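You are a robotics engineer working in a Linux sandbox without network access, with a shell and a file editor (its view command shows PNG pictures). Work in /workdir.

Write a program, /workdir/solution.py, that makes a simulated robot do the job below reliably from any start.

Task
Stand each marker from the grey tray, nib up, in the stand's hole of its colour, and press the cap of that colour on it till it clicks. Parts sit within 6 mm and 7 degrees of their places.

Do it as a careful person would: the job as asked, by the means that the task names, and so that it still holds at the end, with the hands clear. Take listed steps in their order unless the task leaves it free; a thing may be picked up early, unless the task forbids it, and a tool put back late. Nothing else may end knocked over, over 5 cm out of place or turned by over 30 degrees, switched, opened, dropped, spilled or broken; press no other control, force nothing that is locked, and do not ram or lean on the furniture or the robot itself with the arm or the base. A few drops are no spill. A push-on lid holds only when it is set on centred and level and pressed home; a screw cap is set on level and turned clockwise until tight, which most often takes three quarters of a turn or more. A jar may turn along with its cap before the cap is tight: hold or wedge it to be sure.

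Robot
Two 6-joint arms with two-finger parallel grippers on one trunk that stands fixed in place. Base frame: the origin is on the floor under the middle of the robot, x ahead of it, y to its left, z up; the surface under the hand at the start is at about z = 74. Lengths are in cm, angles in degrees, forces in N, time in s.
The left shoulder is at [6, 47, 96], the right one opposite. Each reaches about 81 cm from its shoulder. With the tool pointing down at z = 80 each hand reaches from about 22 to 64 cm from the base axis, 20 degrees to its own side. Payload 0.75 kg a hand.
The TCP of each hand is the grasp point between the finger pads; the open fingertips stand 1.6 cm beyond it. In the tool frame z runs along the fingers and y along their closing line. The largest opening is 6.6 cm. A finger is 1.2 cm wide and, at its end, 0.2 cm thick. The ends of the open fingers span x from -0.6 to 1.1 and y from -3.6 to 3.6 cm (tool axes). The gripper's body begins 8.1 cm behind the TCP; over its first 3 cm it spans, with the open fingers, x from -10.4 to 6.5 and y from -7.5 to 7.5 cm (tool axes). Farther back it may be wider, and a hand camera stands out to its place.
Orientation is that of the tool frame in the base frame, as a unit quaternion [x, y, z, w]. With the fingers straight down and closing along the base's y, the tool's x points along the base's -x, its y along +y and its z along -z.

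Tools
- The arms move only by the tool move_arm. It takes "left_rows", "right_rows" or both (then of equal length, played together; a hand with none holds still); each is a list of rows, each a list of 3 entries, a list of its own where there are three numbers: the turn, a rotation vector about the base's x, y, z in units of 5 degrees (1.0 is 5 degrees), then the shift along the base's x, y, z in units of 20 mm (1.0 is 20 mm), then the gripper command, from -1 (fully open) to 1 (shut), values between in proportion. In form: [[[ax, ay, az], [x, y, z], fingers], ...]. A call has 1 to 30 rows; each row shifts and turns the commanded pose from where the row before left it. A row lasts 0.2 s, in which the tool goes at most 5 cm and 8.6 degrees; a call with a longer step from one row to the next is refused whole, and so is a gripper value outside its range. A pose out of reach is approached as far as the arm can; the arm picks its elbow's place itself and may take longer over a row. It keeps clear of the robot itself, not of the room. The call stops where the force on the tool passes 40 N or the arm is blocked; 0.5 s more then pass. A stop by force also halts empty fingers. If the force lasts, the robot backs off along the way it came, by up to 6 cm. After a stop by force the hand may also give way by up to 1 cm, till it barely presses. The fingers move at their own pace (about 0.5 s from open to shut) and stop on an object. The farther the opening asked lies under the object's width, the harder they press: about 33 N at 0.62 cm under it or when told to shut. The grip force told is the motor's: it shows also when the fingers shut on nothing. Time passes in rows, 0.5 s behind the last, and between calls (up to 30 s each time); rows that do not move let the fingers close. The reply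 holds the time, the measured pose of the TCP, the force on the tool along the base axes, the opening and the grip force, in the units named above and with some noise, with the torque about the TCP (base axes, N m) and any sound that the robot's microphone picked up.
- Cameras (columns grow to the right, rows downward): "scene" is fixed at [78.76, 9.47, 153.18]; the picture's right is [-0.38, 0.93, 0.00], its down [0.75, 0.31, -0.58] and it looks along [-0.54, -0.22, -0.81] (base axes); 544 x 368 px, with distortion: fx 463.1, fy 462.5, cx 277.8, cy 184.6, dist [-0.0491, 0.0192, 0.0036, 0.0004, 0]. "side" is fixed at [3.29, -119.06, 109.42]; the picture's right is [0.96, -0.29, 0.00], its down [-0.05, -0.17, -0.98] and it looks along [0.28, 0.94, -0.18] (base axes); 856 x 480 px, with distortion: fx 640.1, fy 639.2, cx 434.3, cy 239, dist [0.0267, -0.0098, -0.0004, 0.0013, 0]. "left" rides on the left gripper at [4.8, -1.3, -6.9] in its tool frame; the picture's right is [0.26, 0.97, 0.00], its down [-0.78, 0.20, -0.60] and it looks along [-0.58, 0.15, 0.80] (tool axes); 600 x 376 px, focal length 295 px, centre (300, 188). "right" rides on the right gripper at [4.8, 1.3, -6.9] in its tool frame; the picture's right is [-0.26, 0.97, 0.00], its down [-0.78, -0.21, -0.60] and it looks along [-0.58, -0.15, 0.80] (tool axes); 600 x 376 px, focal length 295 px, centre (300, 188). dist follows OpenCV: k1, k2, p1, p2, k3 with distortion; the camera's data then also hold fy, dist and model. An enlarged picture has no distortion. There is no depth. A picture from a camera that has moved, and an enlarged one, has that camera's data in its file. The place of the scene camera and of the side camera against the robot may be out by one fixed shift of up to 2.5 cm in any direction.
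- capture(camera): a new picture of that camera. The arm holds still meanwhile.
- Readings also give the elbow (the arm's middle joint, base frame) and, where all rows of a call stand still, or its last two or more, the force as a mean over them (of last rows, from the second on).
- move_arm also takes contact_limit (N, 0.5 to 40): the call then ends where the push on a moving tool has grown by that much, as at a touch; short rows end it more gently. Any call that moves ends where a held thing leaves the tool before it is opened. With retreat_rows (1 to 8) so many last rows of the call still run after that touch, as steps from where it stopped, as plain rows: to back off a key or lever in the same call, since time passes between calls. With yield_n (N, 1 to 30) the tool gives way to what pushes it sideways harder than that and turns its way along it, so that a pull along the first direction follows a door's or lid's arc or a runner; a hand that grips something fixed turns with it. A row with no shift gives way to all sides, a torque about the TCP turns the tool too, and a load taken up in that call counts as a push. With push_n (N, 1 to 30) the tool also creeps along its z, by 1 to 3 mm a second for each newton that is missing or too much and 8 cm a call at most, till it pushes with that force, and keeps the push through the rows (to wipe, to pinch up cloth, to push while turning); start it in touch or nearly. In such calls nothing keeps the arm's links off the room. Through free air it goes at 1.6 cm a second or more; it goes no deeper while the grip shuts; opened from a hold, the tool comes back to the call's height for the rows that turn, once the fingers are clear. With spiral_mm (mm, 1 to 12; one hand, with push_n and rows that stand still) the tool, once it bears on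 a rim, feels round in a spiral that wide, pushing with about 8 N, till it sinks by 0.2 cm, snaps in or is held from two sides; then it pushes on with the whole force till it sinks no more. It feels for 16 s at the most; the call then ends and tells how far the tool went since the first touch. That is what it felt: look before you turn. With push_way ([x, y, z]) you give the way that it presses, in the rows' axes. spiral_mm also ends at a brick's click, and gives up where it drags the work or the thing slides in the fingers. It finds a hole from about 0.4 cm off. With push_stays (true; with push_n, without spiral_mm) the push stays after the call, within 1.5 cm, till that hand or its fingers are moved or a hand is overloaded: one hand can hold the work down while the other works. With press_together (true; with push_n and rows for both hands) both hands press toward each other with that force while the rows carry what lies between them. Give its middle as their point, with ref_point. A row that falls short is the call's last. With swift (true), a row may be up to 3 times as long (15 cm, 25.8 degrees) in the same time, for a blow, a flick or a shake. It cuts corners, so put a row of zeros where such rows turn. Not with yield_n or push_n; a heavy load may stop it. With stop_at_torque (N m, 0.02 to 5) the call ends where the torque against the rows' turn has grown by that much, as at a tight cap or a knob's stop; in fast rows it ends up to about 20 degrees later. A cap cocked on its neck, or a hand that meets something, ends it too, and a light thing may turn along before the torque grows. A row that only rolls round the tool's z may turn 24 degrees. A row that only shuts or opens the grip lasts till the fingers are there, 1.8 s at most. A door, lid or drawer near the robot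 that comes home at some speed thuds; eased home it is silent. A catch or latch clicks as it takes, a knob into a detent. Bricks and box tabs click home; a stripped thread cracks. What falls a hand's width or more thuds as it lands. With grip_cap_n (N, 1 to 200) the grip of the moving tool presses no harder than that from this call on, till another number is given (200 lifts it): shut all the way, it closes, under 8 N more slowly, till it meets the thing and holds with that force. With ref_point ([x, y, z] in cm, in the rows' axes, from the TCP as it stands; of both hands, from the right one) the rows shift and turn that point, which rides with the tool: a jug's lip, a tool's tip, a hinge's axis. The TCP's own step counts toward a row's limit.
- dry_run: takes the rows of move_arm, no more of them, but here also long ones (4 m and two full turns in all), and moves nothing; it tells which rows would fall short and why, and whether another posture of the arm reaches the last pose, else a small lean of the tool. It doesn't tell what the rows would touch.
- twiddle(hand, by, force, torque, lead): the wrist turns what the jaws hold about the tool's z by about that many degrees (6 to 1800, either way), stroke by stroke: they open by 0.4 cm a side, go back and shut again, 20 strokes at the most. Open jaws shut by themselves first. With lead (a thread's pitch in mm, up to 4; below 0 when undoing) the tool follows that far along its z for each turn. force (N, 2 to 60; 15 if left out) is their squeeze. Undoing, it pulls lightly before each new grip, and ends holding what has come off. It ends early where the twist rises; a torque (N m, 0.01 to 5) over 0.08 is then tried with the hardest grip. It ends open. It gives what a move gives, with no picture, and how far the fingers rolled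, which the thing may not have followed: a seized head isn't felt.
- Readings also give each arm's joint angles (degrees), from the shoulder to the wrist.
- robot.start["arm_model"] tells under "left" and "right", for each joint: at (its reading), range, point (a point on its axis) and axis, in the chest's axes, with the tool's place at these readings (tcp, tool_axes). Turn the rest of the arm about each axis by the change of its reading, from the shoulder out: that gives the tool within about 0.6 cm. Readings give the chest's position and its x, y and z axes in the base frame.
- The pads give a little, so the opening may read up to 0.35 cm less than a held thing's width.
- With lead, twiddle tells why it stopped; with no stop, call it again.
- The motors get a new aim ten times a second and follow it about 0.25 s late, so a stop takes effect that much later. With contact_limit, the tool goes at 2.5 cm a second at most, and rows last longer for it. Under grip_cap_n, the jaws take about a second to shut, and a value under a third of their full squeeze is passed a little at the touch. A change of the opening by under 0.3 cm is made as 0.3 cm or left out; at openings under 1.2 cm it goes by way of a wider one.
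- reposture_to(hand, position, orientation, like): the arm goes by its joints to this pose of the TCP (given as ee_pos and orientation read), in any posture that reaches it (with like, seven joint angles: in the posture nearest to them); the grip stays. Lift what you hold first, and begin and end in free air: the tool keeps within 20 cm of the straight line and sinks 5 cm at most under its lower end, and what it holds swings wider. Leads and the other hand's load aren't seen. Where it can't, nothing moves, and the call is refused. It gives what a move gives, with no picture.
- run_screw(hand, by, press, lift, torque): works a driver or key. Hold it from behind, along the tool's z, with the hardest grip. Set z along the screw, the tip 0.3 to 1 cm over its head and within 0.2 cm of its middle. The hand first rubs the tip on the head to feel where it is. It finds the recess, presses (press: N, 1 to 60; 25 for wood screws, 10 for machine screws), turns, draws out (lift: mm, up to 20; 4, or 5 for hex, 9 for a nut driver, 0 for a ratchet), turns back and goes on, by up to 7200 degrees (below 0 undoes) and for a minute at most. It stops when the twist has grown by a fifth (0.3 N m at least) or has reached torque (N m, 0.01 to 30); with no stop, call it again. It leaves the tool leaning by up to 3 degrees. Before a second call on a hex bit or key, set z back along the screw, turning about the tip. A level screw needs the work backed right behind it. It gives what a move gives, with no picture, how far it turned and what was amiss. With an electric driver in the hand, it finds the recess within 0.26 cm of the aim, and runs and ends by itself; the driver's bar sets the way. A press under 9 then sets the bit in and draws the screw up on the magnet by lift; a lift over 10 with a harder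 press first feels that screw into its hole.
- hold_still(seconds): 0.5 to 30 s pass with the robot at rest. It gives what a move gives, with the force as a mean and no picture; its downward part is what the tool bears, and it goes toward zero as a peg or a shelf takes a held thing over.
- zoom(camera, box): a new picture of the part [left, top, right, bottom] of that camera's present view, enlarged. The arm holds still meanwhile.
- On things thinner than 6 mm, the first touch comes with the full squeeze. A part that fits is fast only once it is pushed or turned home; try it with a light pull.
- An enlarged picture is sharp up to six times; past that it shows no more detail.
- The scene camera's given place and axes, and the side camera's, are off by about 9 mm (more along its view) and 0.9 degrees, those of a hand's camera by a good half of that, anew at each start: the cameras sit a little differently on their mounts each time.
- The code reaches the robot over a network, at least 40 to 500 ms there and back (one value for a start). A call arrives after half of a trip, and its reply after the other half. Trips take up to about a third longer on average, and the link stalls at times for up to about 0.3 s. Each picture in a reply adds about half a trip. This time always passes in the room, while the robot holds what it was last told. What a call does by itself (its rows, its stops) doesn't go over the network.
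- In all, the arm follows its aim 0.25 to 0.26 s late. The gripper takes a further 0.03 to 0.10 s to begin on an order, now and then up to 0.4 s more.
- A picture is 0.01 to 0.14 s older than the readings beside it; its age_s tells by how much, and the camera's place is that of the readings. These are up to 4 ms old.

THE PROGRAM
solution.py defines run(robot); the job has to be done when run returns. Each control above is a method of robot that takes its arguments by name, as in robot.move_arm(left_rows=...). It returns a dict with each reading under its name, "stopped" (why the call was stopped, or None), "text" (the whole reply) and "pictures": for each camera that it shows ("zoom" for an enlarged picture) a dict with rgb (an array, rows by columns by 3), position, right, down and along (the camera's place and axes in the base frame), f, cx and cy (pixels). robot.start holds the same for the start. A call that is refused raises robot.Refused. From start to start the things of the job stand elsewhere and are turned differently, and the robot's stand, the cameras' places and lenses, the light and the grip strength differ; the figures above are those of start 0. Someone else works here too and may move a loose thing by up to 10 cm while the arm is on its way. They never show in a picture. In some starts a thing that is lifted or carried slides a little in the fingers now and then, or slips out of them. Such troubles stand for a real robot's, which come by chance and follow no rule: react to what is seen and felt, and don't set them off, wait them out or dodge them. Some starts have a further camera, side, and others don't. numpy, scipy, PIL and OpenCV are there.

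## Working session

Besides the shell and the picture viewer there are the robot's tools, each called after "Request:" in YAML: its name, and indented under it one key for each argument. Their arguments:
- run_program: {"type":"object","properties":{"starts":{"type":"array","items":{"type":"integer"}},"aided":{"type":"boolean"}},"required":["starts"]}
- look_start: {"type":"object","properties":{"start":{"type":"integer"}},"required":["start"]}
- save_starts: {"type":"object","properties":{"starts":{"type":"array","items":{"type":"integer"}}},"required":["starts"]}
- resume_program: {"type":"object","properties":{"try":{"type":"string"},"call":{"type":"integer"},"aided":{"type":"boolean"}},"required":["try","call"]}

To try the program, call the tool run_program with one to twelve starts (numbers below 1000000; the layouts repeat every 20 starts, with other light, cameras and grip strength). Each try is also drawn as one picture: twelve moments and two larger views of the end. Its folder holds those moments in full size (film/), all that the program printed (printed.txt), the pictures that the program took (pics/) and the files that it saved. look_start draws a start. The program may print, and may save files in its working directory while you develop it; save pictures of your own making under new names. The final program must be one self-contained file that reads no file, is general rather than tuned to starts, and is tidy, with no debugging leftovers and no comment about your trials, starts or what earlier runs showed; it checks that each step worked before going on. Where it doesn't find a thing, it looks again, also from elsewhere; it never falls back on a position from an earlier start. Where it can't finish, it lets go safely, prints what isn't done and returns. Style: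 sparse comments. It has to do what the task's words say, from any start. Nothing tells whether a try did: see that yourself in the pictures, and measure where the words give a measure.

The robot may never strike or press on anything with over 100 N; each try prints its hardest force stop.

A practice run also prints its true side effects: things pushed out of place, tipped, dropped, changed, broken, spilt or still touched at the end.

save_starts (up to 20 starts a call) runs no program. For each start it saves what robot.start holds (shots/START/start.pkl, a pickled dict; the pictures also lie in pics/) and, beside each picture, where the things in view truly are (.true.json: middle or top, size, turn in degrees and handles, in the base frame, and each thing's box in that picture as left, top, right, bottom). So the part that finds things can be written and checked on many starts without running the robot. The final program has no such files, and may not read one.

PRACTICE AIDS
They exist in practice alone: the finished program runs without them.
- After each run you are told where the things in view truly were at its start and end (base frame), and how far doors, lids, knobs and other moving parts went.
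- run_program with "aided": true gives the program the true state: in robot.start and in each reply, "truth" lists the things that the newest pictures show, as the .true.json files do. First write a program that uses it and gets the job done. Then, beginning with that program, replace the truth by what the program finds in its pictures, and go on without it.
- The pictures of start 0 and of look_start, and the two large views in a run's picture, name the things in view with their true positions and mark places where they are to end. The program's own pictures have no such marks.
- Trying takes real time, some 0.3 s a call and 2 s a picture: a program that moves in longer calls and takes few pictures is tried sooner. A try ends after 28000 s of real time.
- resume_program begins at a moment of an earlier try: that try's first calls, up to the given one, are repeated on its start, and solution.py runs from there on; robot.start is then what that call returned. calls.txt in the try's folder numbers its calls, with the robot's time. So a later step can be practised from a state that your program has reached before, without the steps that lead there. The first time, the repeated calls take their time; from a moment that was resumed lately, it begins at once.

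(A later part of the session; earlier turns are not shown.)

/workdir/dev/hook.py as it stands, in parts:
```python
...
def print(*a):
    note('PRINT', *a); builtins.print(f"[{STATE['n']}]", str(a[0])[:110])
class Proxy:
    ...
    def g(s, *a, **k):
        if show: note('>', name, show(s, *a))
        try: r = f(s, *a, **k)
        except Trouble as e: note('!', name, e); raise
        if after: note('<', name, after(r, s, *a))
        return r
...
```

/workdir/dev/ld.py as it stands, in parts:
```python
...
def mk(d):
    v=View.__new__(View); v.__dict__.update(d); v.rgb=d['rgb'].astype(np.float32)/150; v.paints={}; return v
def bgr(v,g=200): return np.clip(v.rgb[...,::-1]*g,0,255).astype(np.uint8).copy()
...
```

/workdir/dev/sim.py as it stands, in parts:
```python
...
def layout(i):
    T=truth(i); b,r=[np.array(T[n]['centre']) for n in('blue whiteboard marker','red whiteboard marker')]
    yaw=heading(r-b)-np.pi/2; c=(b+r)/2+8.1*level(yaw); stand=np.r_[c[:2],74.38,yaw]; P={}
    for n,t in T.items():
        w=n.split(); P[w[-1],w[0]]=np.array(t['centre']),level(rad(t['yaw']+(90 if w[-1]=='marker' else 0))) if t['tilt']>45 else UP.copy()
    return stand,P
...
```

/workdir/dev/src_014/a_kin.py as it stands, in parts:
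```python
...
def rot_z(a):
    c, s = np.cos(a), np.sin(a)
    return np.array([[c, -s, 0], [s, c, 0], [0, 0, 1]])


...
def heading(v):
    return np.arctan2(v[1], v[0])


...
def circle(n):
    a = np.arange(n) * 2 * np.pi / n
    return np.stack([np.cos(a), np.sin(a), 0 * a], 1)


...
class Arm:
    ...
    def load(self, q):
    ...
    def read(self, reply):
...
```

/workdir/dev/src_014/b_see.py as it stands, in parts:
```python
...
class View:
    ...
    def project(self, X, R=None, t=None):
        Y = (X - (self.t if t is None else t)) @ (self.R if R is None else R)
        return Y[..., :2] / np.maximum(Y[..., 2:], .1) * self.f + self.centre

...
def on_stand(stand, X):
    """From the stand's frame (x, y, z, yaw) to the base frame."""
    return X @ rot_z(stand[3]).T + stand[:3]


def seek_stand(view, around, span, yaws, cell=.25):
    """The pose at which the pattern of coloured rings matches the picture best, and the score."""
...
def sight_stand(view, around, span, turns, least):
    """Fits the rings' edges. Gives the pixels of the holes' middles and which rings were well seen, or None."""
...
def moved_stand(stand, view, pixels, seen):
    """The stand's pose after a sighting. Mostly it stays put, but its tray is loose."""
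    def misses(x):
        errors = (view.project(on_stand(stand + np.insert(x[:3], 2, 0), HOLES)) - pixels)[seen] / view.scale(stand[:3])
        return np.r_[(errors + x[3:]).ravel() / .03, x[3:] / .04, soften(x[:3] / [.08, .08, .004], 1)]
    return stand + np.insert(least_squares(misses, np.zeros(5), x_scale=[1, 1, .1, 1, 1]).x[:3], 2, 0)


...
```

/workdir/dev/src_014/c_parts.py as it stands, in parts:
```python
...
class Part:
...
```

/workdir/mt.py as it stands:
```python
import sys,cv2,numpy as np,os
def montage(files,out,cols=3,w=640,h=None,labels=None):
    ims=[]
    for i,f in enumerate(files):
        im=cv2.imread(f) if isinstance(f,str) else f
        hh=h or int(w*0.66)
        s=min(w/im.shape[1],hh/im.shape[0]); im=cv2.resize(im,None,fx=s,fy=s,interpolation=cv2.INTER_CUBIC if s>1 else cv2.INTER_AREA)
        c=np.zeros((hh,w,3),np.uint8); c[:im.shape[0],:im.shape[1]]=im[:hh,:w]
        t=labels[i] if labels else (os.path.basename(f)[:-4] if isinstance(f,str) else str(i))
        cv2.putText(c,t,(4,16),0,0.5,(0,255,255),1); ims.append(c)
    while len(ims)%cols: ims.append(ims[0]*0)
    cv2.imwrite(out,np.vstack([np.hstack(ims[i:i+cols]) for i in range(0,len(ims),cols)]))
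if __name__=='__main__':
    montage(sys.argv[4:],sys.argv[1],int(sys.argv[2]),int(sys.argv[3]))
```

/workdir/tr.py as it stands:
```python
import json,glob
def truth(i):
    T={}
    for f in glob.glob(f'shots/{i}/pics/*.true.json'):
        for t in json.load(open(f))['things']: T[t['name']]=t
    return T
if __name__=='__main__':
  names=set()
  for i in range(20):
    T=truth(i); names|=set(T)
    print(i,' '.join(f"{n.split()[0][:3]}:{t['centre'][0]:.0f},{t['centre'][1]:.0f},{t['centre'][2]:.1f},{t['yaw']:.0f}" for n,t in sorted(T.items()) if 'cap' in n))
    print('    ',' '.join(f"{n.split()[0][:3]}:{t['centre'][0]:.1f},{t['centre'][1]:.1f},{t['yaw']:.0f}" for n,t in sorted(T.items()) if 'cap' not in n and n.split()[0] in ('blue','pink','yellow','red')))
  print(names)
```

```bash
cd /workdir; cat dev/ld.py; cat > dev/trk.py <<'E'
exec(open('dev/ld.py').read())
from multiprocessing import Pool
def one(fn):
  D,stand,T=pickle.load(open(fn,'rb')); V=[mk(d) for d in D]; rng=np.random.default_rng(1); out=[]
  n=sum(t['centre'][2]>79 for k,t in T.items() if k.endswith('marker'))
  t0=time.time(); d=np.r_[4,-4,0,rad(5)]
  for v in V:
    sc,s=seek_stand(v,stand+d,12,stand[3]+d[3]+rad(np.arange(-20,21,2))); g=sight_stand(v,stand+d,12,np.arange(-20,21,2),1)
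    out.append(f"{sc:.1f}/{norm((s-stand)[:2]):.1f}/"+(f"{g[1].sum()}/{norm((moved_stand(stand+d,v,*g)-stand)[:2]):.1f}" if g else '-'))
  return f"{fn[5:]} n{n} {time.time()-t0:.0f}s "+' '.join(out)
if __name__=='__main__':
  for l in Pool(2).imap(one,sys.argv[1:]): print(l,flush=True)
E
OMP_NUM_THREADS=1 python3 dev/trk.py runs/01[346]*/s0[3-9]*.pkl runs/016_start108/s0078.pkl
```

```text
import sys,pickle,glob,time; sys.path.insert(0,'.')
exec(''.join(open(f).read() for f in sorted(glob.glob('src/[a-z]_*.py'))))
from mt import montage
np.set_printoptions(precision=2,suppress=True,linewidth=190)
def mk(d):
    v=View.__new__(View); v.__dict__.update(d); v.rgb=d['rgb'].astype(np.float32)/150; v.paints={}; return v
def bgr(v,g=200): return np.clip(v.rgb[...,::-1]*g,0,255).astype(np.uint8).copy()
def draw(v,part,f,bands=None):
    im=bgr(v); e=cv2.morphologyEx(v.free,cv2.MORPH_GRADIENT,np.ones((2,2),np.uint8)); im[e>0]=(0,160,255)
    if f:
        s,o,n=part.outline(f.centre,f.axis,v,bands or part.bands,.15)
        for u in np.clip(v.project(f.centre+s*f.axis+o),-999,999): cv2.circle(im,(int(u[0]*8),int(u[1]*8)),6,(255,255,0),-1,cv2.LINE_AA,3)
    return im
013_start42/s0577.pkl n7 1s 2.9/8.7/- 2.0/0.5/3/0.2 2.8/0.2/3/0.3 0.5/2.2/- 0.3/17.0/- 1.2/3.9/- 4.8/0.2/7/0.2 2.2/0.2/3/0.1 0.9/0.2/- 0.0/6.2/- 1.0/0.2/- 3.0/0.0/4/0.0
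013_start44/s0447.pkl n5 1s 3.7/0.0/4/0.1 3.6/0.0/4/0.1 2.9/0.2/3/0.2 0.7/2.2/- 0.0/8.1/- 0.7/10.3/- 4.4/0.4/5/0.2 3.3/0.0/3/0.0 1.2/15.7/- 0.8/17.5/- 0.9/15.0/- 4.2/0.3/5/0.1
013_start47/s0410.pkl n5 1s 3.8/0.0/5/0.1 2.8/0.0/4/0.0 1.4/0.2/- 0.4/9.0/- 0.0/9.6/- 0.7/10.3/- 5.3/0.0/8/0.1 3.4/0.2/3/0.1 0.8/16.1/- 0.7/17.9/- 0.9/16.4/- 4.3/0.2/5/0.2
013_start47/s0604.pkl n7 1s 1.5/0.0/2/0.1 3.6/0.0/5/0.2 0.5/11.1/- 0.0/6.8/- 0.5/9.2/- 2.2/0.4/3/0.2 2.9/0.0/4/0.1 3.4/0.0/4/0.0 0.7/15.1/- 0.2/13.8/- 0.2/16.2/- 2.8/0.0/3/0.1
013_start48/s0331.pkl n4 1s 3.7/0.0/4/0.1 2.2/0.2/3/0.1 0.9/15.9/- 0.3/16.7/- 0.1/16.2/- 1.1/0.2/- 3.6/0.0/4/0.0 4.6/0.0/7/0.0 3.8/0.0/5/0.0 0.8/2.0/- 0.7/1.1/- 0.8/9.1/-
013_start51/s0328.pkl n4 1s 3.9/0.0/6/0.0 3.1/0.0/4/0.0 1.1/0.4/- 0.5/16.3/- 0.2/16.2/- 1.1/0.0/- 4.6/0.0/7/0.1 1.7/0.0/1/0.6 0.4/2.3/- 0.0/10.0/- 0.0/13.9/- 0.9/8.6/-
014_start52/s0532.pkl n6 1s 3.2/0.0/4/0.1 4.1/0.0/6/0.1 3.6/0.0/5/0.1 0.6/15.9/- 0.4/16.4/- 0.4/16.9/- 2.2/0.2/2/0.0 0.8/0.0/- 1.7/0.0/2/0.0 3.6/0.0/4/0.0 3.3/0.0/3/0.0 0.2/7.5/- 0.0/5.7/- 0.4/9.3/- 1.6/0.2/2/0.1 2.3/0.0/2/0.0
014_start53/s0541.pkl n7 1s 4.1/0.2/6/0.1 3.8/0.0/4/0.1 2.6/0.2/3/0.1 0.7/12.6/- 0.5/17.7/- 1.0/0.2/- 1.1/0.4/- 3.8/0.2/4/0.1 3.6/7.9/- 1.5/0.2/2/0.0 2.6/0.0/4/0.0 1.4/0.0/1/0.7 0.4/9.1/- 0.0/8.6/- 0.5/8.4/- 0.6/10.3/-
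014_start57/s0547.pkl n7 1s 3.3/0.0/4/0.1 3.1/0.0/3/0.1 3.3/0.0/5/0.2 1.7/0.2/1/0.8 0.0/5.7/- 0.1/16.1/- 0.7/14.2/- 1.2/3.7/- 3.6/0.0/4/0.0 1.4/0.0/2/0.1 2.8/0.0/4/0.1 1.8/0.2/2/0.2 0.6/1.8/- 0.0/10.6/- 0.4/11.1/- 0.6/10.5/-
014_start62/s0650.pkl n8 1s 4.3/0.0/7/0.0 3.0/6.6/- 3.0/5.0/- 1.5/0.0/- 0.4/12.2/- 0.9/15.3/- 0.8/16.4/- 2.4/0.0/3/0.0 2.9/0.0/2/0.1 1.9/0.2/2/0.1 1.1/4.9/- 2.1/0.2/4/0.1 0.0/5.7/- 0.0/14.5/- 0.6/11.9/- 1.3/9.3/-
016_start102/s0578.pkl n7 1s 4.7/0.0/7/0.1 4.6/0.0/5/0.0 4.9/0.0/7/0.1 0.8/0.0/- 0.8/17.5/- 1.8/0.2/2/0.2 2.3/0.0/3/0.0 4.5/0.0/7/0.1 4.9/0.0/7/0.1 2.6/0.2/3/0.2 1.8/0.3/3/0.1 1.7/0.4/2/0.2 0.5/10.9/- 0.6/10.4/- 0.8/10.2/- 2.0/0.2/3/0.2
016_start102/s0611.pkl n7 1s 4.8/0.0/7/0.2 2.6/0.0/4/0.1 4.3/0.2/7/0.3 0.4/7.2/- 0.0/6.3/- 0.4/9.2/- 1.8/0.0/2/0.2 1.9/0.4/2/0.2 3.6/0.0/3/0.1 3.6/0.0/6/0.0 3.2/0.0/4/0.1 0.5/2.0/- 0.2/14.3/- 0.0/5.7/- 1.9/0.2/2/0.0 0.7/1.2/-
016_start102/s0644.pkl n7 1s 4.7/0.0/6/0.1 2.9/0.0/3/0.1 4.7/0.3/7/0.1 1.5/0.0/- 0.4/18.2/- 0.4/3.2/- 0.8/14.5/- 2.0/0.0/2/0.1 4.8/0.0/7/0.1 2.6/0.0/3/0.2 2.7/0.0/4/0.1 2.3/0.2/3/0.2 0.5/9.2/- 0.0/10.6/- 1.7/0.4/2/0.2 0.6/12.5/-
016_start102/s0711.pkl n8 1s 4.4/0.0/7/0.1 3.5/0.2/3/0.2 3.5/0.4/4/0.2 0.8/15.7/- 0.5/2.3/- 0.8/15.3/- 1.1/6.2/- 3.1/7.6/- 3.4/0.0/3/0.1 1.5/0.2/1/0.7 1.2/0.2/2/0.1 2.1/0.0/2/0.0 0.0/5.7/- 0.0/3.6/- 0.2/11.6/- 0.7/10.8/-
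016_start107/s0436.pkl n5 1s 3.5/0.0/4/0.1 1.6/0.0/2/0.1 3.1/0.2/4/0.1 2.3/0.2/2/0.2 0.4/9.0/- 0.0/16.7/- 0.9/11.1/- 0.7/9.6/- 5.4/0.0/8/0.1 4.3/0.0/5/0.1 3.2/0.0/3/0.1 0.9/15.9/- 0.4/19.3/- 0.9/0.2/- 0.9/1.2/- 4.1/0.0/4/0.0
016_start110/s0599.pkl n7 1s 2.2/0.0/3/0.1 4.3/0.0/6/0.1 4.1/0.0/5/0.0 0.4/5.9/- 0.0/5.9/- 0.4/7.2/- 2.2/0.0/4/0.1 2.9/0.0/4/0.2 2.0/0.0/4/0.1 4.0/0.2/6/0.1 3.6/0.2/4/0.1 1.8/0.4/2/0.3 0.3/14.3/- 0.2/17.8/- 2.2/0.2/2/0.2 2.7/0.2/3/0.1multiprocessing.pool.RemoteTraceback: 
"""
Traceback (most recent call last):
  File "/workdir/dev/trk.py", line 4, in one
    D,stand,T=pickle.load(open(fn,'rb')); V=[mk(d) for d in D]; rng=np.random.default_rng(1); out=[]
                          ~~~~^^^^^^^^^
FileNotFoundError: [Errno 2] No such file or directory: 'runs/016_start108/s0078.pkl'
"""

The above exception was the direct cause of the following exception:

Traceback (most recent call last):
  File "/workdir/dev/trk.py", line 12, in <module>
    for l in Pool(2).imap(one,sys.argv[1:]): print(l,flush=True)
             ~~~~~~~~~~~~^^^^^^^^^^^^^^^^^^
FileNotFoundError: [Errno 2] No such file or directory: 'runs/016_start108/s0078.pkl'
```

```bash
cd /workdir; cat runs/01[346]*/log.txt | grep -c "\] stand \["; grep -A1 "stand unseen" runs/01[346]*/log.txt | cut -c1-150 | head -40; cat runs/01[346]*/log.txt | grep "\] standing" | awk '{print $5, $7}' | python3 -c "
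import sys,numpy as np
d={}
for l in sys.stdin:
    k,q=l.split(); d.setdefault(k,[]).append(float(q))
for k,v in d.items(): print(k,len(v),np.sort(v)[:12],np.percentile(v,[5,50]))"; grep "\] stand \[" runs/01[346]*/log.txt | python3 -c "
import sys,re,numpy as np
for l in sys.stdin:
    v=np.array(re.findall(r'stand \[(.*)\]',l)[0].split(),float)
    if np.linalg.norm(v)>.6: print(l.strip())"
```

```text
420
runs/013_start40/log.txt:[314 722s] stand unseen
runs/013_start40/log.txt-[316 722s] held black marker q 0.71 c [52.09  0.56 87.99] yaw 167 tilt 0.3 | err [-0.01 -0.04  0.09] tyaw -116.0 ttilt 0 slid
--
runs/013_start43/log.txt:[112 295s] stand unseen
runs/013_start43/log.txt-[114 295s] held red cap q 0.85 c [ 51.28 -11.14  91.78] yaw 31 tilt 2.0 | err [ 0.28 -0.74  0.18] tyaw -142.0 ttilt 3 slid [ 
--
runs/013_start43/log.txt:[143 357s] stand unseen
runs/013_start43/log.txt-[145 357s] held blue marker q 0.65 c [52.58 -6.32 87.94] yaw -162 tilt 0.7 | err [ 0.28 -0.72  0.14] tyaw -86.0 ttilt 1 slid 
--
runs/013_start43/log.txt:[237 561s] stand unseen
runs/013_start43/log.txt-[239 561s] held green marker q 0.58 c [ 50.51 -15.81  88.01] yaw 107 tilt 0.8 | err [ 0.21 -0.71  0.11] tyaw -86.0 ttilt 1 sl
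--
runs/013_start46/log.txt:[200 524s] stand unseen
runs/013_start46/log.txt-[202 524s] held blue cap q 0.86 c [56.52 -4.29 91.73] yaw -54 tilt 0.4 | err [-0.38 -0.19  0.23] tyaw 156.0 ttilt 1 slid [-0.
--
runs/013_start46/log.txt:[323 828s] stand unseen
runs/013_start46/log.txt-[325 828s] held black marker q 0.69 c [56.65  0.58 88.19] yaw -170 tilt 0.2 | err [-0.45 -0.22  0.19] tyaw -116.0 ttilt 0 sli
--
runs/013_start47/log.txt:[145 383s] stand unseen
runs/013_start47/log.txt-[147 383s] held red cap q 0.79 c [52.48  6.45 91.46] yaw 52 tilt 1.2 | err [ 0.38  0.35 -0.14] tyaw -148.0 ttilt 1 slid [-0.2
--
runs/013_start47/log.txt:[200 508s] stand unseen
runs/013_start47/log.txt-[202 508s] held blue cap q 0.77 c [52.08 11.43 91.13] yaw -27 tilt 0.4 | err [ 0.38  0.43 -0.17] tyaw 165.0 ttilt 1 slid [ 0.
--
runs/013_start48/log.txt:[281 754s] stand unseen
runs/013_start48/log.txt-[283 754s] held black marker q 0.72 c [52.44  0.3  87.61] yaw -126 tilt 0.2 | err [ 0.54 -0.4   0.01] tyaw -113.0 ttilt 0 sli
--
runs/013_start49/log.txt:[104 273s] stand unseen
runs/013_start49/log.txt-[106 273s] held red cap q 0.77 c [47.5  -4.21 91.78] yaw 42 tilt 0.1 | err [ 0.3  -0.31  0.18] tyaw -175.0 ttilt 1 slid [-0.2
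--
runs/013_start49/log.txt:[136 334s] stand unseen
runs/013_start49/log.txt-[138 334s] held blue marker q 0.71 c [47.3   0.65 88.07] yaw 168 tilt 0.7 | err [ 0.3  -0.35  0.17] tyaw -72.0 ttilt 1 slid [
--
runs/013_start49/log.txt:[201 477s] stand unseen
runs/013_start49/log.txt-[203 477s] held green marker q 0.56 c [47.27 -8.91 87.94] yaw -163 tilt 0.3 | err [ 0.27 -0.31  0.14] tyaw -75.0 ttilt 0 slid
--
runs/013_start50/log.txt:[305 766s] stand unseen
runs/013_start50/log.txt-[307 766s] held green marker q 0.56 c [53.74 -3.14 87.99] yaw 13 tilt 0.6 | err [0.24 0.76 0.09] tyaw -28.0 ttilt 2 slid [-0.
--
runs/014_start53/log.txt:[117 311s] stand unseen
marker 480 [0.   0.39 0.54 0.55 0.56 0.56 0.57 0.57 0.57 0.58 0.58 0.59] [0.61 0.75]
cap 230 [0.09 0.15 0.19 0.22 0.4  0.45 0.63 0.63 0.64 0.64 0.66 0.66] [0.6645 0.76  ]
runs/014_start57/log.txt:[561 1289s] stand [ 0.52 -0.67  0.    0.24]
runs/016_start108/log.txt:[333 789s] stand [ 0.55 -0.4   0.    0.06]
```

```bash
cd /workdir; cat > solution.py <<'E'
def run(robot):
    s = robot.start
    print({k: s[k] for k in ('time', 'right_ee_pos', 'left_ee_pos', 'right_contact_force', 'right_gripper_width') if k in s})
    r = robot.capture(camera='scene')
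    print([(t['name'], t['centre']) for t in r['truth'] if t['name'].startswith(('yellow', 'red w'))])
E
```

```text
(no output)
```

Request:
resume_program:
  try: "015_start102"
  call: 621
  aided: true

```text
start 102: the program ran to its end; ended at 1400 s after 1 calls; force stops 0; side effects: none; picture: runs/017_start102/film.png
truly, at the start (base frame, cm): yellow sketch marker middle [47.2, 7.5, 75.1], turned -90.0 degrees; pink sketch marker middle [47.2, -20.5, 75.1], turned -90.0 degrees; purple sketch marker middle [47.2, 16.5, 75.1], turned -90.0 degrees; orange sketch marker middle [47.2, -29.5, 75.1], turned -90.0 degrees; black whiteboard marker middle [46.5, 12.0, 75.2], turned -90.0 degrees; blue whiteboard marker middle [46.5, -34.0, 75.2], turned -90.0 degrees; red whiteboard marker middle [46.5, 21.0, 75.2], turned -90.0 degrees; green whiteboard marker middle [46.5, -25.0, 75.2], turned -90.0 degrees; black cap middle [36.8, -14.0, 74.8], turned -129.0 degrees; blue cap middle [42.5, -10.0, 75.2], turned 40.0 degrees; red cap middle [41.3, -17.5, 75.2], turned 91.0 degrees; green cap middle [37.4, -30.9, 74.8], turned -99.0 degrees; yellow cap middle [45.6, -15.5, 75.1], turned 160.0 degrees; pink cap middle [46.1, -5.8, 75.1], turned 50.0 degrees; purple cap middle [55.8, -21.5, 75.1], turned -17.0 degrees; orange cap middle [37.6, 2.9, 74.7], turned -101.0 degrees
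truly, at the end (base frame, cm): yellow sketch marker middle [52.2, 0.6, 81.5], turned -113.0 degrees; pink sketch marker middle [52.3, -4.1, 81.5], turned -76.0 degrees; purple sketch marker middle [52.2, -9.0, 81.5], turned -118.0 degrees; orange sketch marker middle [52.3, -13.7, 81.5], turned -83.0 degrees; black whiteboard marker middle [56.9, 0.6, 82.4], turned -145.0 degrees; blue whiteboard marker middle [57.0, -4.2, 82.4], turned -74.0 degrees; red whiteboard marker middle [57.0, -8.9, 82.4], turned -126.0 degrees; green whiteboard marker middle [56.9, -13.8, 82.4], turned -74.0 degrees; black cap middle [56.9, 0.6, 87.4], turned -153.0 degrees; blue cap middle [57.0, -4.2, 87.4], turned -159.0 degrees; red cap middle [57.0, -8.9, 87.4], turned -166.0 degrees; green cap middle [56.9, -13.8, 87.4], turned -166.0 degrees; yellow cap middle [54.7, -36.5, 75.1], turned 86.0 degrees; pink cap middle [52.3, -4.1, 87.4], turned -161.0 degrees; purple cap middle [52.3, -9.0, 87.4], turned -165.0 degrees; orange cap middle [52.3, -13.7, 87.4], turned -165.0 degrees
{'time': 1400.4, 'right_ee_pos': [54.86, -33.15, 80.44], 'left_ee_pos': [27.55, 42.01, 100.02], 'right_contact_force': [6.1, 1.2, -3.0], 'right_gripper_width': 4.18}
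[('yellow sketch marker', [52.2, 0.6, 81.5]), ('red whiteboard marker', [57.0, -8.9, 82.4]), ('yellow cap', [54.7, -36.5, 75.1])]
```

Request:
resume_program:
  try: "015_start102"
  call: 673
  aided: true

```text
start 102: the program ran to its end; ended at 1510 s after 1 calls; force stops 0; side effects: trial tray is still touched; tried yellow cap is still touched; picture: runs/018_start102/film.png
truly, at the start (base frame, cm): yellow sketch marker middle [47.2, 7.5, 75.1], turned -90.0 degrees; pink sketch marker middle [47.2, -20.5, 75.1], turned -90.0 degrees; purple sketch marker middle [47.2, 16.5, 75.1], turned -90.0 degrees; orange sketch marker middle [47.2, -29.5, 75.1], turned -90.0 degrees; black whiteboard marker middle [46.5, 12.0, 75.2], turned -90.0 degrees; blue whiteboard marker middle [46.5, -34.0, 75.2], turned -90.0 degrees; red whiteboard marker middle [46.5, 21.0, 75.2], turned -90.0 degrees; green whiteboard marker middle [46.5, -25.0, 75.2], turned -90.0 degrees; black cap middle [36.8, -14.0, 74.8], turned -129.0 degrees; blue cap middle [42.5, -10.0, 75.2], turned 40.0 degrees; red cap middle [41.3, -17.5, 75.2], turned 91.0 degrees; green cap middle [37.4, -30.9, 74.8], turned -99.0 degrees; yellow cap middle [45.6, -15.5, 75.1], turned 160.0 degrees; pink cap middle [46.1, -5.8, 75.1], turned 50.0 degrees; purple cap middle [55.8, -21.5, 75.1], turned -17.0 degrees; orange cap middle [37.6, 2.9, 74.7], turned -101.0 degrees
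truly, at the end (base frame, cm): yellow sketch marker middle [52.1, 1.0, 82.7], turned -113.0 degrees; pink sketch marker middle [52.1, -3.7, 82.9], turned -76.0 degrees; purple sketch marker middle [52.0, -8.6, 83.2], turned -118.0 degrees; orange sketch marker middle [52.1, -13.3, 83.4], turned -83.0 degrees; black whiteboard marker middle [56.7, 1.0, 83.6], turned -146.0 degrees; blue whiteboard marker middle [56.8, -3.8, 83.8], turned -75.0 degrees; red whiteboard marker middle [56.8, -8.5, 84.0], turned -126.0 degrees; green whiteboard marker middle [56.7, -13.4, 84.3], turned -74.0 degrees; black cap middle [56.7, 1.3, 88.6], turned -154.0 degrees; blue cap middle [56.8, -3.5, 88.8], turned -160.0 degrees; red cap middle [56.8, -8.3, 89.0], turned -166.0 degrees; green cap middle [56.7, -13.1, 89.3], turned -167.0 degrees; yellow cap middle [54.2, -36.5, 78.1], turned 90.0 degrees; pink cap middle [52.1, -3.4, 88.7], turned -162.0 degrees; purple cap middle [52.1, -8.4, 89.0], turned -165.0 degrees; orange cap middle [52.1, -13.0, 89.2], turned -165.0 degrees
{'time': 1510.3, 'right_ee_pos': [53.8, -36.79, 79.17], 'left_ee_pos': [27.63, 42.11, 100.06], 'right_contact_force': [10.9, 3.4, -10.5], 'right_gripper_width': 1.63}
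[('yellow sketch marker', [52.1, 1.0, 82.7]), ('red whiteboard marker', [56.8, -8.5, 84.0]), ('yellow cap', [54.2, -36.5, 78.1])]
```

```bash
cd /workdir; cat > dev/wd.py <<'E'
import glob,re,sys,numpy as np
W={}; R=[]
for f in sorted(glob.glob('runs/01[2346]*/log.txt')+[g for a in sys.argv[1:] for g in glob.glob(f'runs/{a}*/log.txt')]):
    last=None
    for l in open(f):
        m=re.search(r'> take (\w+) (\w+) .* (end|tilt)',l)
        if m: last=(m[2],m[1] in('green','red','blue','black'),m[3])
        m=re.search(r'< take ([\d.]+)',l)
        if m: W.setdefault(last,[]).append((float(m[1]),f[5:17],l.split()[0]))
for k,v in sorted(W.items()):
    v.sort(); x=np.array([a[0] for a in v]); print(k,len(v),x[:6],np.median(x),x[-6:],v[-1][1:],v[0][1:])
E
python3 dev/wd.py; sed -n 528,537p runs/016_start102/calls.txt
cat > solution.py <<'E'
import numpy as np, cv2
from scipy.spatial.transform import Rotation
def run(robot):
    s = robot.start
    R = Rotation.from_quat(s['left_orientation']).as_matrix()
    print(s['left_ee_pos'], R.round(2), s['left_gripper_width'])
    f = 1 - 2 * 4.22 / 6.6
    def go(d, n=4):
        r = robot.move_arm(left_rows=[[[0, 0, 0], (np.array(d) / 2 / n).tolist(), f]] * n + [[[0, 0, 0], [0, 0, 0], f]] * 2)
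        print(r['left_ee_pos'], r['left_contact_force'])
    def see(tag):
        r = robot.capture(camera='left'); cv2.imwrite(tag + '.png', r['pictures']['left']['rgb'][..., ::-1])
        print(tag, [t['centre'] for t in r['truth'] if t['name'] == 'orange cap'])
    see('a')
    go([0, 0, -4], 6); see('b')
    go([0, 0, -.6]); see('c')
    go([0, 0, 4.6], 6); see('d')
    go([0, 0, -4.6], 8); go([0, 0, -.6]); see('e')
    go([0, 0, 5.2], 6); see('f')
E
```

```text
('cap', False, 'end') 49 [2.98 2.98 2.98 2.98 2.98 2.98] 2.99 [3.01 3.02 3.03 3.03 3.03 3.03] ('016_start107', '[442') ('012_start19/', '[438')
('cap', False, 'tilt') 164 [1.23 1.26 1.26 1.26 1.27 1.27] 1.3 [1.33 1.34 1.34 1.34 1.52 1.62] ('014_start57/', '[556') ('012_start17/', '[388')
('cap', True, 'end') 46 [3.26 3.27 3.27 3.28 3.28 3.28] 3.29 [3.3  3.3  3.3  3.31 3.31 3.31] ('014_start56/', '[110') ('013_start50/', '[240')
('cap', True, 'tilt') 161 [1.4  1.42 1.43 1.43 1.43 1.43] 1.46 [1.5  1.5  1.75 1.79 1.81 1.81] ('016_start110', '[111') ('012_start19/', '[183')
('marker', False, 'tilt') 148 [1.31 1.31 1.31 1.31 1.31 1.32] 1.33 [1.36 1.36 1.37 1.37 1.37 1.37] ('013_start42/', '[627') ('012_start17/', '[576')
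('marker', True, 'tilt') 148 [1.48 1.48 1.48 1.48 1.48 1.48] 1.5 [1.52 1.52 1.52 1.52 1.52 1.52] ('013_start51/', '[80') ('012_start13/', '[135')
528 1176.5 s move_arm
529 1194.2 s move_arm
530 1199.2 s move_arm
531 1204.4 s move_arm
532 1206.5 s move_arm
533 1207.9 s move_arm
534 1209.7 s move_arm
535 1211.1 s move_arm
536 1213.5 s move_arm
537 1217.7 s move_arm
```

Request:
resume_program:
  try: "016_start102"
  call: 536
  aided: true

```text
start 102: the program ran to its end; ended at 1227 s after 12 calls; force stops 0; side effects: tried orange cap is still touched; picture: runs/019_start102/film.png
truly, at the start (base frame, cm): yellow sketch marker middle [47.2, 7.5, 75.1], turned -90.0 degrees; pink sketch marker middle [47.2, -20.5, 75.1], turned -90.0 degrees; purple sketch marker middle [47.2, 16.5, 75.1], turned -90.0 degrees; orange sketch marker middle [47.2, -29.5, 75.1], turned -90.0 degrees; black whiteboard marker middle [46.5, 12.0, 75.2], turned -90.0 degrees; blue whiteboard marker middle [46.5, -34.0, 75.2], turned -90.0 degrees; red whiteboard marker middle [46.5, 21.0, 75.2], turned -90.0 degrees; green whiteboard marker middle [46.5, -25.0, 75.2], turned -90.0 degrees; black cap middle [36.8, -14.0, 74.8], turned -129.0 degrees; blue cap middle [42.5, -10.0, 75.2], turned 40.0 degrees; red cap middle [41.3, -17.5, 75.2], turned 91.0 degrees; green cap middle [37.4, -30.9, 74.8], turned -99.0 degrees; yellow cap middle [45.6, -15.5, 75.1], turned 160.0 degrees; pink cap middle [46.1, -5.8, 75.1], turned 50.0 degrees; purple cap middle [55.8, -21.5, 75.1], turned -17.0 degrees; orange cap middle [37.6, 2.9, 74.7], turned -101.0 degrees
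truly, at the end (base frame, cm): yellow sketch marker middle [47.1, 7.4, 75.1], turned -90.0 degrees; pink sketch marker middle [52.2, -4.2, 81.5], turned -79.0 degrees; purple sketch marker middle [52.2, -9.1, 81.5], turned -130.0 degrees; orange sketch marker middle [52.3, -13.8, 81.5], turned -88.0 degrees; black whiteboard marker middle [56.8, 0.6, 82.4], turned -144.0 degrees; blue whiteboard marker middle [56.8, -4.3, 82.4], turned -76.0 degrees; red whiteboard marker middle [56.9, -9.1, 82.4], turned -127.0 degrees; green whiteboard marker middle [56.9, -13.9, 82.4], turned -74.0 degrees; black cap middle [56.8, 0.6, 87.4], turned -158.0 degrees; blue cap middle [56.8, -4.3, 87.4], turned -165.0 degrees; red cap middle [56.9, -9.1, 87.4], turned -165.0 degrees; green cap middle [56.9, -13.9, 87.4], turned -168.0 degrees; yellow cap middle [45.5, -15.5, 75.1], turned 83.0 degrees; pink cap middle [52.3, -4.2, 87.4], turned -163.0 degrees; purple cap middle [52.2, -9.1, 87.4], turned -164.0 degrees; orange cap middle [44.0, -1.7, 77.8], turned -43.0 degrees
[44.14, -0.53, 80.01] [[-0.   -1.   -0.02]
 [-0.97  0.01 -0.23]
 [ 0.23  0.02 -0.97]] 4.18
a [[44.5, -1.9, 79.0]]
[44.22, -0.82, 77.24] [0.3, 0.3, 4.2]
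b [[44.6, -2.2, 76.3]]
[44.21, -0.83, 76.63] [-1.3, 0.1, 4.5]
c [[44.5, -2.2, 75.7]]
[43.69, -0.32, 78.81] [2.5, -2.4, -8.0]
d [[44.0, -1.7, 77.8]]
[44.21, -0.81, 76.62] [-0.5, -0.2, 4.8]
[44.2, -0.84, 76.15] [-1.6, 2.2, 6.6]
e [[44.5, -2.2, 75.2]]
[43.7, -0.36, 78.83] [1.4, -1.3, -6.7]
f [[44.0, -1.7, 77.8]]
```

```bash
cd /workdir; grep -B3 -A4 "< take 1\.\(5[3-9]\|[678]\)" runs/01[2346]*/log.txt | grep -v "   F \[\|bring\|survey" | cut -c6-210 | grep "take\|near\|held\|PRINT\|put_down " | head -40
cat > solution.py <<'E'
import numpy as np, cv2
from scipy.spatial.transform import Rotation
def run(robot):
    s = robot.start
    R = Rotation.from_quat(s['left_orientation']).as_matrix()
    f = 1 - 2 * 4.22 / 6.6
    def go(d, n=4):
        r = robot.move_arm(left_rows=[[[0, 0, 0], (np.array(d) / 2 / n).tolist(), f]] * n + [[[0, 0, 0], [0, 0, 0], f]] * 2)
        print(r['left_ee_pos'], r['left_contact_force'])
    def see(tag):
        r = robot.capture(camera='left'); cv2.imwrite(tag + '.png', r['pictures']['left']['rgb'][..., ::-1])
        print(tag, [t['centre'] for t in r['truth'] if t['name'] == 'orange cap'])
    go([0, 0, -5.6], 8); see('b')
    go([0, 0, -.5]); see('c')
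    go([0, 0, 5], 6); see('d')
    go([0, 0, -5], 8); go([0, 1.2, 0]); see('e')
    go([0, 0, 5], 6); see('f')
E
```

```text
013_start50/log.txt-[97 275s] near red cap q 0.77 c [36.58 -6.15 75.35] yaw -74 tilt 90.6 | err [0.28 0.45 0.15] tyaw -98.0 ttilt 91 cert 0.14 m 0.12
013_start50/log.txt-[97 275s] > take red cap right cost 1.9 gap 0.14 open 2.68 c [-0.04  0.    0.89] tilt 10 q [ 50.  43.  84.  12.  48. 116.]
013_start50/log.txt:[105 294s] < take 1.79
014_start57/log.txt-[551 1258s] near orange cap q 0.93 c [35.25 -6.71 75.11] yaw -89 tilt 89.7 | err [0.35 0.29 0.01] tyaw -94.0 ttilt 91 cert 0.56 m 0.27
014_start57/log.txt-[551 1258s] > take orange cap right cost 0.3 gap 0.45 open 2.56 c [0.4 0.  1.1] tilt 20 q [ 48.  37.  98.  25.  32. 117.]
014_start57/log.txt:[556 1272s] < take 1.62
014_start57/log.txt-[563 1289s] held orange cap q 0.80 c [48.93 -2.48 92.02] yaw 25 tilt 4.0 | err [0.43 0.52 0.12] tyaw -124.0 ttilt 4 slid [-0.31 -0.02  0.5 ] [ 0.04  3.69 -0.12]
014_start59/log.txt-[227 528s] near blue cap q 0.96 c [30.15  5.08 75.05] yaw -91 tilt 90.0 | err [ 0.45  0.48 -0.15] tyaw -91.0 ttilt 91 cert 0.48 m 0.20
014_start59/log.txt-[232 544s] near blue cap q 0.88 c [29.97  4.93 75.08] yaw -91 tilt 89.7 | err [ 0.27  0.33 -0.12] tyaw -91.0 ttilt 91 cert 0.61 m 0.13
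014_start59/log.txt-[232 544s] > take blue cap right cost 0.2 gap 0.50 open 2.38 c [0.4  0.37 1.04] tilt 20 q [ 62.  47.  79.  14.  37. 143.]
014_start59/log.txt:[236 556s] < take 1.75
014_start59/log.txt-[243 571s] held blue cap q 0.89 c [47.71 -3.63 91.55] yaw 72 tilt 1.1 | err [ 0.31  0.67 -0.05] tyaw -146.0 ttilt 1 slid [-0.2   0.01  0.19] [ 0.11  0.57 -0.31]
014_start70/log.txt-[105 315s] near red cap q 0.90 c [36.5  -6.11 75.36] yaw -74 tilt 90.0 | err [0.2  0.49 0.16] tyaw -98.0 ttilt 91 cert 0.17 m 0.16
014_start70/log.txt-[105 315s] > take red cap right cost 2.1 gap 0.12 open 2.68 c [-0.02  0.    0.88] tilt 20 q [ 46.  41.  89.  26.  42. 101.]
014_start70/log.txt:[109 328s] < take 1.81
014_start70/log.txt-[116 346s] held red cap q 0.86 c [52.71  1.68 91.75] yaw 42 tilt 0.9 | err [-0.19  0.78  0.05] tyaw -137.0 ttilt 1 slid [-0.25  0.01  0.2 ] [ 0.08  0.6  -0.21]
016_start110/log.txt-[104 292s] near red cap q 0.81 c [36.56 -6.16 75.36] yaw -73 tilt 90.0 | err [0.26 0.44 0.16] tyaw -98.0 ttilt 91 cert 0.12 m 0.11
016_start110/log.txt-[106 296s] near red cap q 0.79 c [36.59 -6.14 75.35] yaw -74 tilt 90.7 | err [0.29 0.46 0.15] tyaw -98.0 ttilt 91 cert 0.28 m 0.16
016_start110/log.txt-[106 296s] > take red cap right cost 2.4 gap 0.09 open 2.68 c [-0.04  0.    0.89] tilt 10 q [ 50.  43.  84.  12.  48. 115.]
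016_start110/log.txt:[111 310s] < take 1.81
016_start110/log.txt-[118 326s] held red cap q 0.86 c [52.61  1.58 91.8 ] yaw 159 tilt 0.6 | err [-0.19  0.78  0.1 ] tyaw -135.0 ttilt 0 slid [-0.18  0.04  0.29] [-0.05 -0.28  0.26]
```

Request:
resume_program:
  try: "016_start102"
  call: 536
  aided: true

```text
start 102: the program ran to its end; ended at 1227 s after 11 calls; force stops 0; side effects: tried orange cap is still touched; picture: runs/020_start102/film.png
truly, at the start (base frame, cm): yellow sketch marker middle [47.2, 7.5, 75.1], turned -90.0 degrees; pink sketch marker middle [47.2, -20.5, 75.1], turned -90.0 degrees; purple sketch marker middle [47.2, 16.5, 75.1], turned -90.0 degrees; orange sketch marker middle [47.2, -29.5, 75.1], turned -90.0 degrees; black whiteboard marker middle [46.5, 12.0, 75.2], turned -90.0 degrees; blue whiteboard marker middle [46.5, -34.0, 75.2], turned -90.0 degrees; red whiteboard marker middle [46.5, 21.0, 75.2], turned -90.0 degrees; green whiteboard marker middle [46.5, -25.0, 75.2], turned -90.0 degrees; black cap middle [36.8, -14.0, 74.8], turned -129.0 degrees; blue cap middle [42.5, -10.0, 75.2], turned 40.0 degrees; red cap middle [41.3, -17.5, 75.2], turned 91.0 degrees; green cap middle [37.4, -30.9, 74.8], turned -99.0 degrees; yellow cap middle [45.6, -15.5, 75.1], turned 160.0 degrees; pink cap middle [46.1, -5.8, 75.1], turned 50.0 degrees; purple cap middle [55.8, -21.5, 75.1], turned -17.0 degrees; orange cap middle [37.6, 2.9, 74.7], turned -101.0 degrees
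truly, at the end (base frame, cm): yellow sketch marker middle [47.0, 7.6, 75.1], turned -90.0 degrees; pink sketch marker middle [52.2, -4.1, 81.5], turned -79.0 degrees; purple sketch marker middle [52.1, -9.0, 81.5], turned -130.0 degrees; orange sketch marker middle [52.2, -13.7, 81.5], turned -88.0 degrees; black whiteboard marker middle [56.7, 0.7, 82.4], turned -144.0 degrees; blue whiteboard marker middle [56.7, -4.1, 82.4], turned -76.0 degrees; red whiteboard marker middle [56.8, -9.0, 82.4], turned -127.0 degrees; green whiteboard marker middle [56.8, -13.8, 82.4], turned -74.0 degrees; black cap middle [56.7, 0.7, 87.4], turned -158.0 degrees; blue cap middle [56.7, -4.1, 87.4], turned -165.0 degrees; red cap middle [56.8, -9.0, 87.4], turned -165.0 degrees; green cap middle [56.8, -13.8, 87.4], turned -168.0 degrees; yellow cap middle [45.4, -15.4, 75.1], turned 91.0 degrees; pink cap middle [52.2, -4.1, 87.4], turned -163.0 degrees; purple cap middle [52.2, -9.0, 87.4], turned -164.0 degrees; orange cap middle [43.9, -0.7, 77.0], turned -42.0 degrees
[44.25, -0.84, 76.14] [-2.9, 4.5, 10.5]
b [[44.6, -2.2, 75.2]]
[44.3, -0.86, 76.12] [-11.9, 15.4, 15.9]
c [[44.6, -2.3, 75.2]]
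[43.76, -0.25, 77.77] [1.5, -1.7, -8.0]
d [[44.1, -1.6, 76.8]]
[44.36, -0.89, 76.14] [-4.6, 7.9, 15.3]
[44.26, -0.74, 76.15] [13.9, -18.7, 6.5]
e [[44.6, -2.2, 75.2]]
[43.61, 0.65, 78.03] [7.3, -8.2, -6.8]
f [[43.9, -0.7, 77.0]]
```

```bash
cd /workdir; sed -n 524,528p runs/016_start102/calls.txt; cat > dev/rim.py <<'E'
import sys; sys.argv=sys.argv[:1]
exec(open('dev/sim.py').read().split('def follow')[0])
np.set_printoptions(precision=2)
rows=[]
for i in range(20):
    stand,P=layout(i)
    for (k,c),(x,a) in P.items():
        if k!='cap' or abs(a[2])>.5: continue
        p=Part(k,c); l=(x-stand[:3])@rot_z(stand[3]); b=a@rot_z(stand[3]); n=np.array([-b[1],b[0],0])
        C=np.array([l+s*b*p.length/2+t*n*p.radius for s in(1,-1) for t in(1,-1)])
        inside=l[2]>.55
        if inside: rows.append(('in',round(min(C[:,0].min()+16,6-C[:,0].max(),31-np.abs(C[:,1]).max()),2),i,c,l,round(deg(heading(b)))))
        else: rows.append(('out',round(max(-16-C[:,0].max(),np.abs(C[:,1]).min()-31),2),i,c,l,round(deg(heading(b)))))
for w in('in','out'):
    for r in sorted([r for r in rows if r[0]==w],key=lambda r:r[1])[:12]: print(*r)
E
python3 dev/rim.py
cat > solution.py <<'E'
import numpy as np, cv2
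def run(robot):
    f = 1 - 2 * 4.22 / 6.6
    def go(d, f, n=4, **k):
        r = robot.move_arm(left_rows=[[[0, 0, 0], (np.array(d) / 2 / n).tolist(), f]] * n + [[[0, 0, 0], [0, 0, 0], f]] * 2, **k)
        print(r['left_ee_pos'], r['left_gripper_width'], r['left_grip_force'], r['time'], r['stopped'])
    def see(tag):
        r = robot.capture(camera='left'); cv2.imwrite(tag + '.png', r['pictures']['left']['rgb'][..., ::-1])
        print(tag, [t['centre'] for t in r['truth'] if t['name'] == 'orange cap'])
    see('a')
    for cap in (6, 10, 16, 200):
        go([0, 0, 0], 1, 1, grip_cap_n=cap); go([0, 0, 3], 1); see('held'); robot.hold_still(seconds=20); go([0, 0, -3], 1); go([0, 0, 0], f, 1); go([0, 0, 3], f); see('free%d' % cap); go([0, 0, -3], f)
E
```

```text
524 1168.3 s move_arm
525 1171.0 s move_arm
526 1173.0 s move_arm
527 1174.1 s move_arm
528 1176.5 s move_arm
in -0.13 10 red [-14.8   -6.24   0.82] -110
in -0.04 10 purple [-14.39  11.47   0.72] -138
in 0.06 10 yellow [-14.72 -26.91   0.82] 110
in 0.14 15 green [-14.     4.1    0.82] -147
in 0.29 9 orange [-14.3    9.     0.72] -120
in 0.3 14 blue [-14.5   -9.3    0.82] 105
in 0.34 7 orange [ 0.3  29.3   0.72] -27
in 0.35 13 blue [-13.9    5.6    0.82] -46
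in 0.36 17 orange [-14.8  -10.5    0.72] -86
in 0.37 1 green [-13.9   10.5    0.82] 178
in 0.41 3 black [-14.11  -3.23   0.82] -63
in 0.43 19 blue [-14.5   10.8    0.82] -100
out -0.74 10 green [ 8.82 31.56  0.42] 161
out -0.64 1 blue [-17.2  -13.8    0.42] -144
out -0.46 11 blue [-17.3  -20.8    0.42] -175
out -0.43 5 blue [-17.3    9.6    0.42] -178
out -0.26 3 red [-17.56   2.38   0.42] 169
out -0.25 17 purple [-17.4   -4.7    0.32] 172
out -0.01 2 orange [-17.     9.4    0.32] -101
out 0.01 12 yellow [-16.4  -32.1    0.32] -14
out 0.04 6 pink [-16.9   -4.3    0.32] -95
out 0.04 18 purple [-17.3  -22.3    0.32] -112
out 0.09 0 yellow [-17.    -0.8    0.32] 83
out 0.09 7 yellow [-17.   -18.6    0.32] 83
```

Request:
resume_program:
  try: "016_start102"
  call: 526
  aided: true

```text
start 102: the program ran to its end; ended at 1299 s after 37 calls; force stops 0; side effects: none; picture: runs/021_start102/film.png
truly, at the start (base frame, cm): yellow sketch marker middle [47.2, 7.5, 75.1], turned -90.0 degrees; pink sketch marker middle [47.2, -20.5, 75.1], turned -90.0 degrees; purple sketch marker middle [47.2, 16.5, 75.1], turned -90.0 degrees; orange sketch marker middle [47.2, -29.5, 75.1], turned -90.0 degrees; black whiteboard marker middle [46.5, 12.0, 75.2], turned -90.0 degrees; blue whiteboard marker middle [46.5, -34.0, 75.2], turned -90.0 degrees; red whiteboard marker middle [46.5, 21.0, 75.2], turned -90.0 degrees; green whiteboard marker middle [46.5, -25.0, 75.2], turned -90.0 degrees; black cap middle [36.8, -14.0, 74.8], turned -129.0 degrees; blue cap middle [42.5, -10.0, 75.2], turned 40.0 degrees; red cap middle [41.3, -17.5, 75.2], turned 91.0 degrees; green cap middle [37.4, -30.9, 74.8], turned -99.0 degrees; yellow cap middle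 [45.6, -15.5, 75.1], turned 160.0 degrees; pink cap middle [46.1, -5.8, 75.1], turned 50.0 degrees; purple cap middle [55.8, -21.5, 75.1], turned -17.0 degrees; orange cap middle [37.6, 2.9, 74.7], turned -101.0 degrees
truly, at the end (base frame, cm): yellow sketch marker middle [47.1, 7.4, 75.1], turned -90.0 degrees; pink sketch marker middle [52.3, -4.2, 81.5], turned -79.0 degrees; purple sketch marker middle [52.2, -9.1, 81.5], turned -130.0 degrees; orange sketch marker middle [52.3, -13.8, 81.5], turned -88.0 degrees; black whiteboard marker middle [56.8, 0.6, 82.4], turned -144.0 degrees; blue whiteboard marker middle [56.8, -4.3, 82.4], turned -76.0 degrees; red whiteboard marker middle [56.9, -9.1, 82.4], turned -127.0 degrees; green whiteboard marker middle [56.9, -13.9, 82.4], turned -74.0 degrees; black cap middle [56.8, 0.6, 87.4], turned -158.0 degrees; blue cap middle [56.8, -4.3, 87.4], turned -165.0 degrees; red cap middle [56.9, -9.1, 87.4], turned -165.0 degrees; green cap middle [56.9, -13.9, 87.4], turned -168.0 degrees; yellow cap middle [45.6, -15.5, 75.1], turned 82.0 degrees; pink cap middle [52.3, -4.2, 87.4], turned -163.0 degrees; purple cap middle [52.2, -9.1, 87.4], turned -164.0 degrees; orange cap middle [37.1, 2.5, 74.7], turned 176.0 degrees
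a [[37.5, 2.9, 74.7]]
[36.79, 3.36, 75.69] 3.04 6.9 1175.5 None
[36.66, 3.71, 77.62] 3.04 6.6 1177.3 None
held [[37.4, 3.1, 76.7]]
[36.97, 3.04, 76.53] 3.04 6.6 1199.7 None
[36.89, 3.01, 76.5] 4.24 0.0 1201.5 None
[36.63, 3.75, 77.45] 4.24 0.1 1203.3 None
free6 [[37.2, 2.9, 74.7]]
[36.89, 3.09, 76.29] 4.24 0.0 1205.1 None
[36.92, 3.14, 76.18] 3.05 8.5 1207.1 None
[36.59, 3.67, 77.54] 3.05 8.5 1208.9 None
held [[36.6, 3.1, 76.1]]
[36.88, 3.11, 76.34] 3.05 8.8 1231.3 None
[36.85, 3.14, 76.34] 4.25 0.1 1233.1 None
[36.68, 3.61, 77.59] 4.25 0.0 1234.8 None
free10 [[36.9, 2.5, 74.7]]
[36.92, 3.06, 76.33] 4.25 0.1 1236.7 None
[36.95, 3.12, 76.18] 3.02 16.5 1238.4 None
[36.65, 3.67, 77.48] 3.02 17.1 1240.2 None
held [[36.6, 3.1, 76.0]]
[36.97, 3.02, 76.44] 3.02 16.8 1262.6 None
[36.89, 3.06, 76.4] 4.22 0.0 1264.4 None
[36.65, 3.77, 77.51] 4.22 0.0 1266.2 None
free16 [[37.0, 2.6, 74.7]]
[36.94, 3.15, 76.33] 4.22 0.0 1268.0 None
[36.97, 3.14, 76.32] 2.97 32.6 1269.4 None
[36.58, 3.76, 77.47] 2.97 32.7 1271.2 None
held [[36.6, 3.2, 75.8]]
[36.97, 3.01, 76.41] 2.97 32.8 1293.6 None
[36.91, 3.04, 76.39] 4.17 0.1 1295.4 None
[36.65, 3.75, 77.53] 4.17 0.0 1297.1 None
free200 [[37.1, 2.5, 74.7]]
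[36.92, 3.16, 76.37] 4.17 0.1 1299.0 None
```

```bash
cd /workdir; cat > solution.py <<'E'
import numpy as np, cv2
def run(robot):
    f = 1 - 2 * 4.22 / 6.6
    def go(d, f, n=4, **k):
        r = robot.move_arm(left_rows=[[[0, 0, 0], (np.array(d) / 2 / n).tolist(), f]] * n + [[[0, 0, 0], [0, 0, 0], f]] * 2, **k)
        print(r['left_ee_pos'], r['left_gripper_width'], r['left_grip_force'], r['time'], r['stopped'])
    def see(tag):
        r = robot.capture(camera='left')
        print(tag, [t['centre'] for t in r['truth'] if t['name'] == 'orange cap'])
    go([0, 0, 0], 1, 1); go([0, 0, 3], 1); see('held'); robot.hold_still(seconds=20); go([0, 0, -3], 1); go([0, 0, 0], f, 1); go([0, 0, 3], f); see('free')
E
cat > dev/rimv.py <<'E'
exec(open('dev/ld.py').read())
ims=[]
for fn in ['runs/016_start102/v0523_near_orange_cap.pkl','runs/014_start57/v0551_near_orange_cap.pkl','runs/014_start59/v0227_near_blue_cap.pkl','runs/014_start59/v0232_near_blue_cap.pkl']:
    tag,kind,colour,D,args,t=pickle.load(open(fn,'rb')); v=mk(D[0]); stand=args[0]; im=cv2.resize(bgr(v,260),None,fx=1.3,fy=1.3)
    loc=(v.t-stand[:3])@rot_z(stand[3]); y0=((args[1]-stand[:3])@rot_z(stand[3]))[1]; print(loc,(args[1]-stand[:3])@rot_z(stand[3]))
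    for k,((x,z),c) in enumerate([((-16,-.4),(255,0,0)),((-16,.6),(0,255,0)),((-15.6,.6),(0,255,255)),((-15.6,0),(0,0,255)),((-15.1,0),(255,0,255))]):
        for y in y0+np.arange(-6,6,.5):
            u=v.project(on_stand(stand,np.array([x,y,z])))*1.3; cv2.circle(im,(int(u[0]),int(u[1])),2,c,-1)
    ims.append(im)
montage(ims,'view/a.png',2,780,490)
E
python3 dev/rimv.py
```

```text
[-16.37  10.35  15.92] [-17.06   9.37   0.34]
[-13.98 -11.51  16.87] [-15.23 -10.65   0.74]
[-16.63  10.46  16.73] [-14.97  11.17   0.77]
[-14.09   9.66  16.36] [-14.86  11.14   0.73]
```

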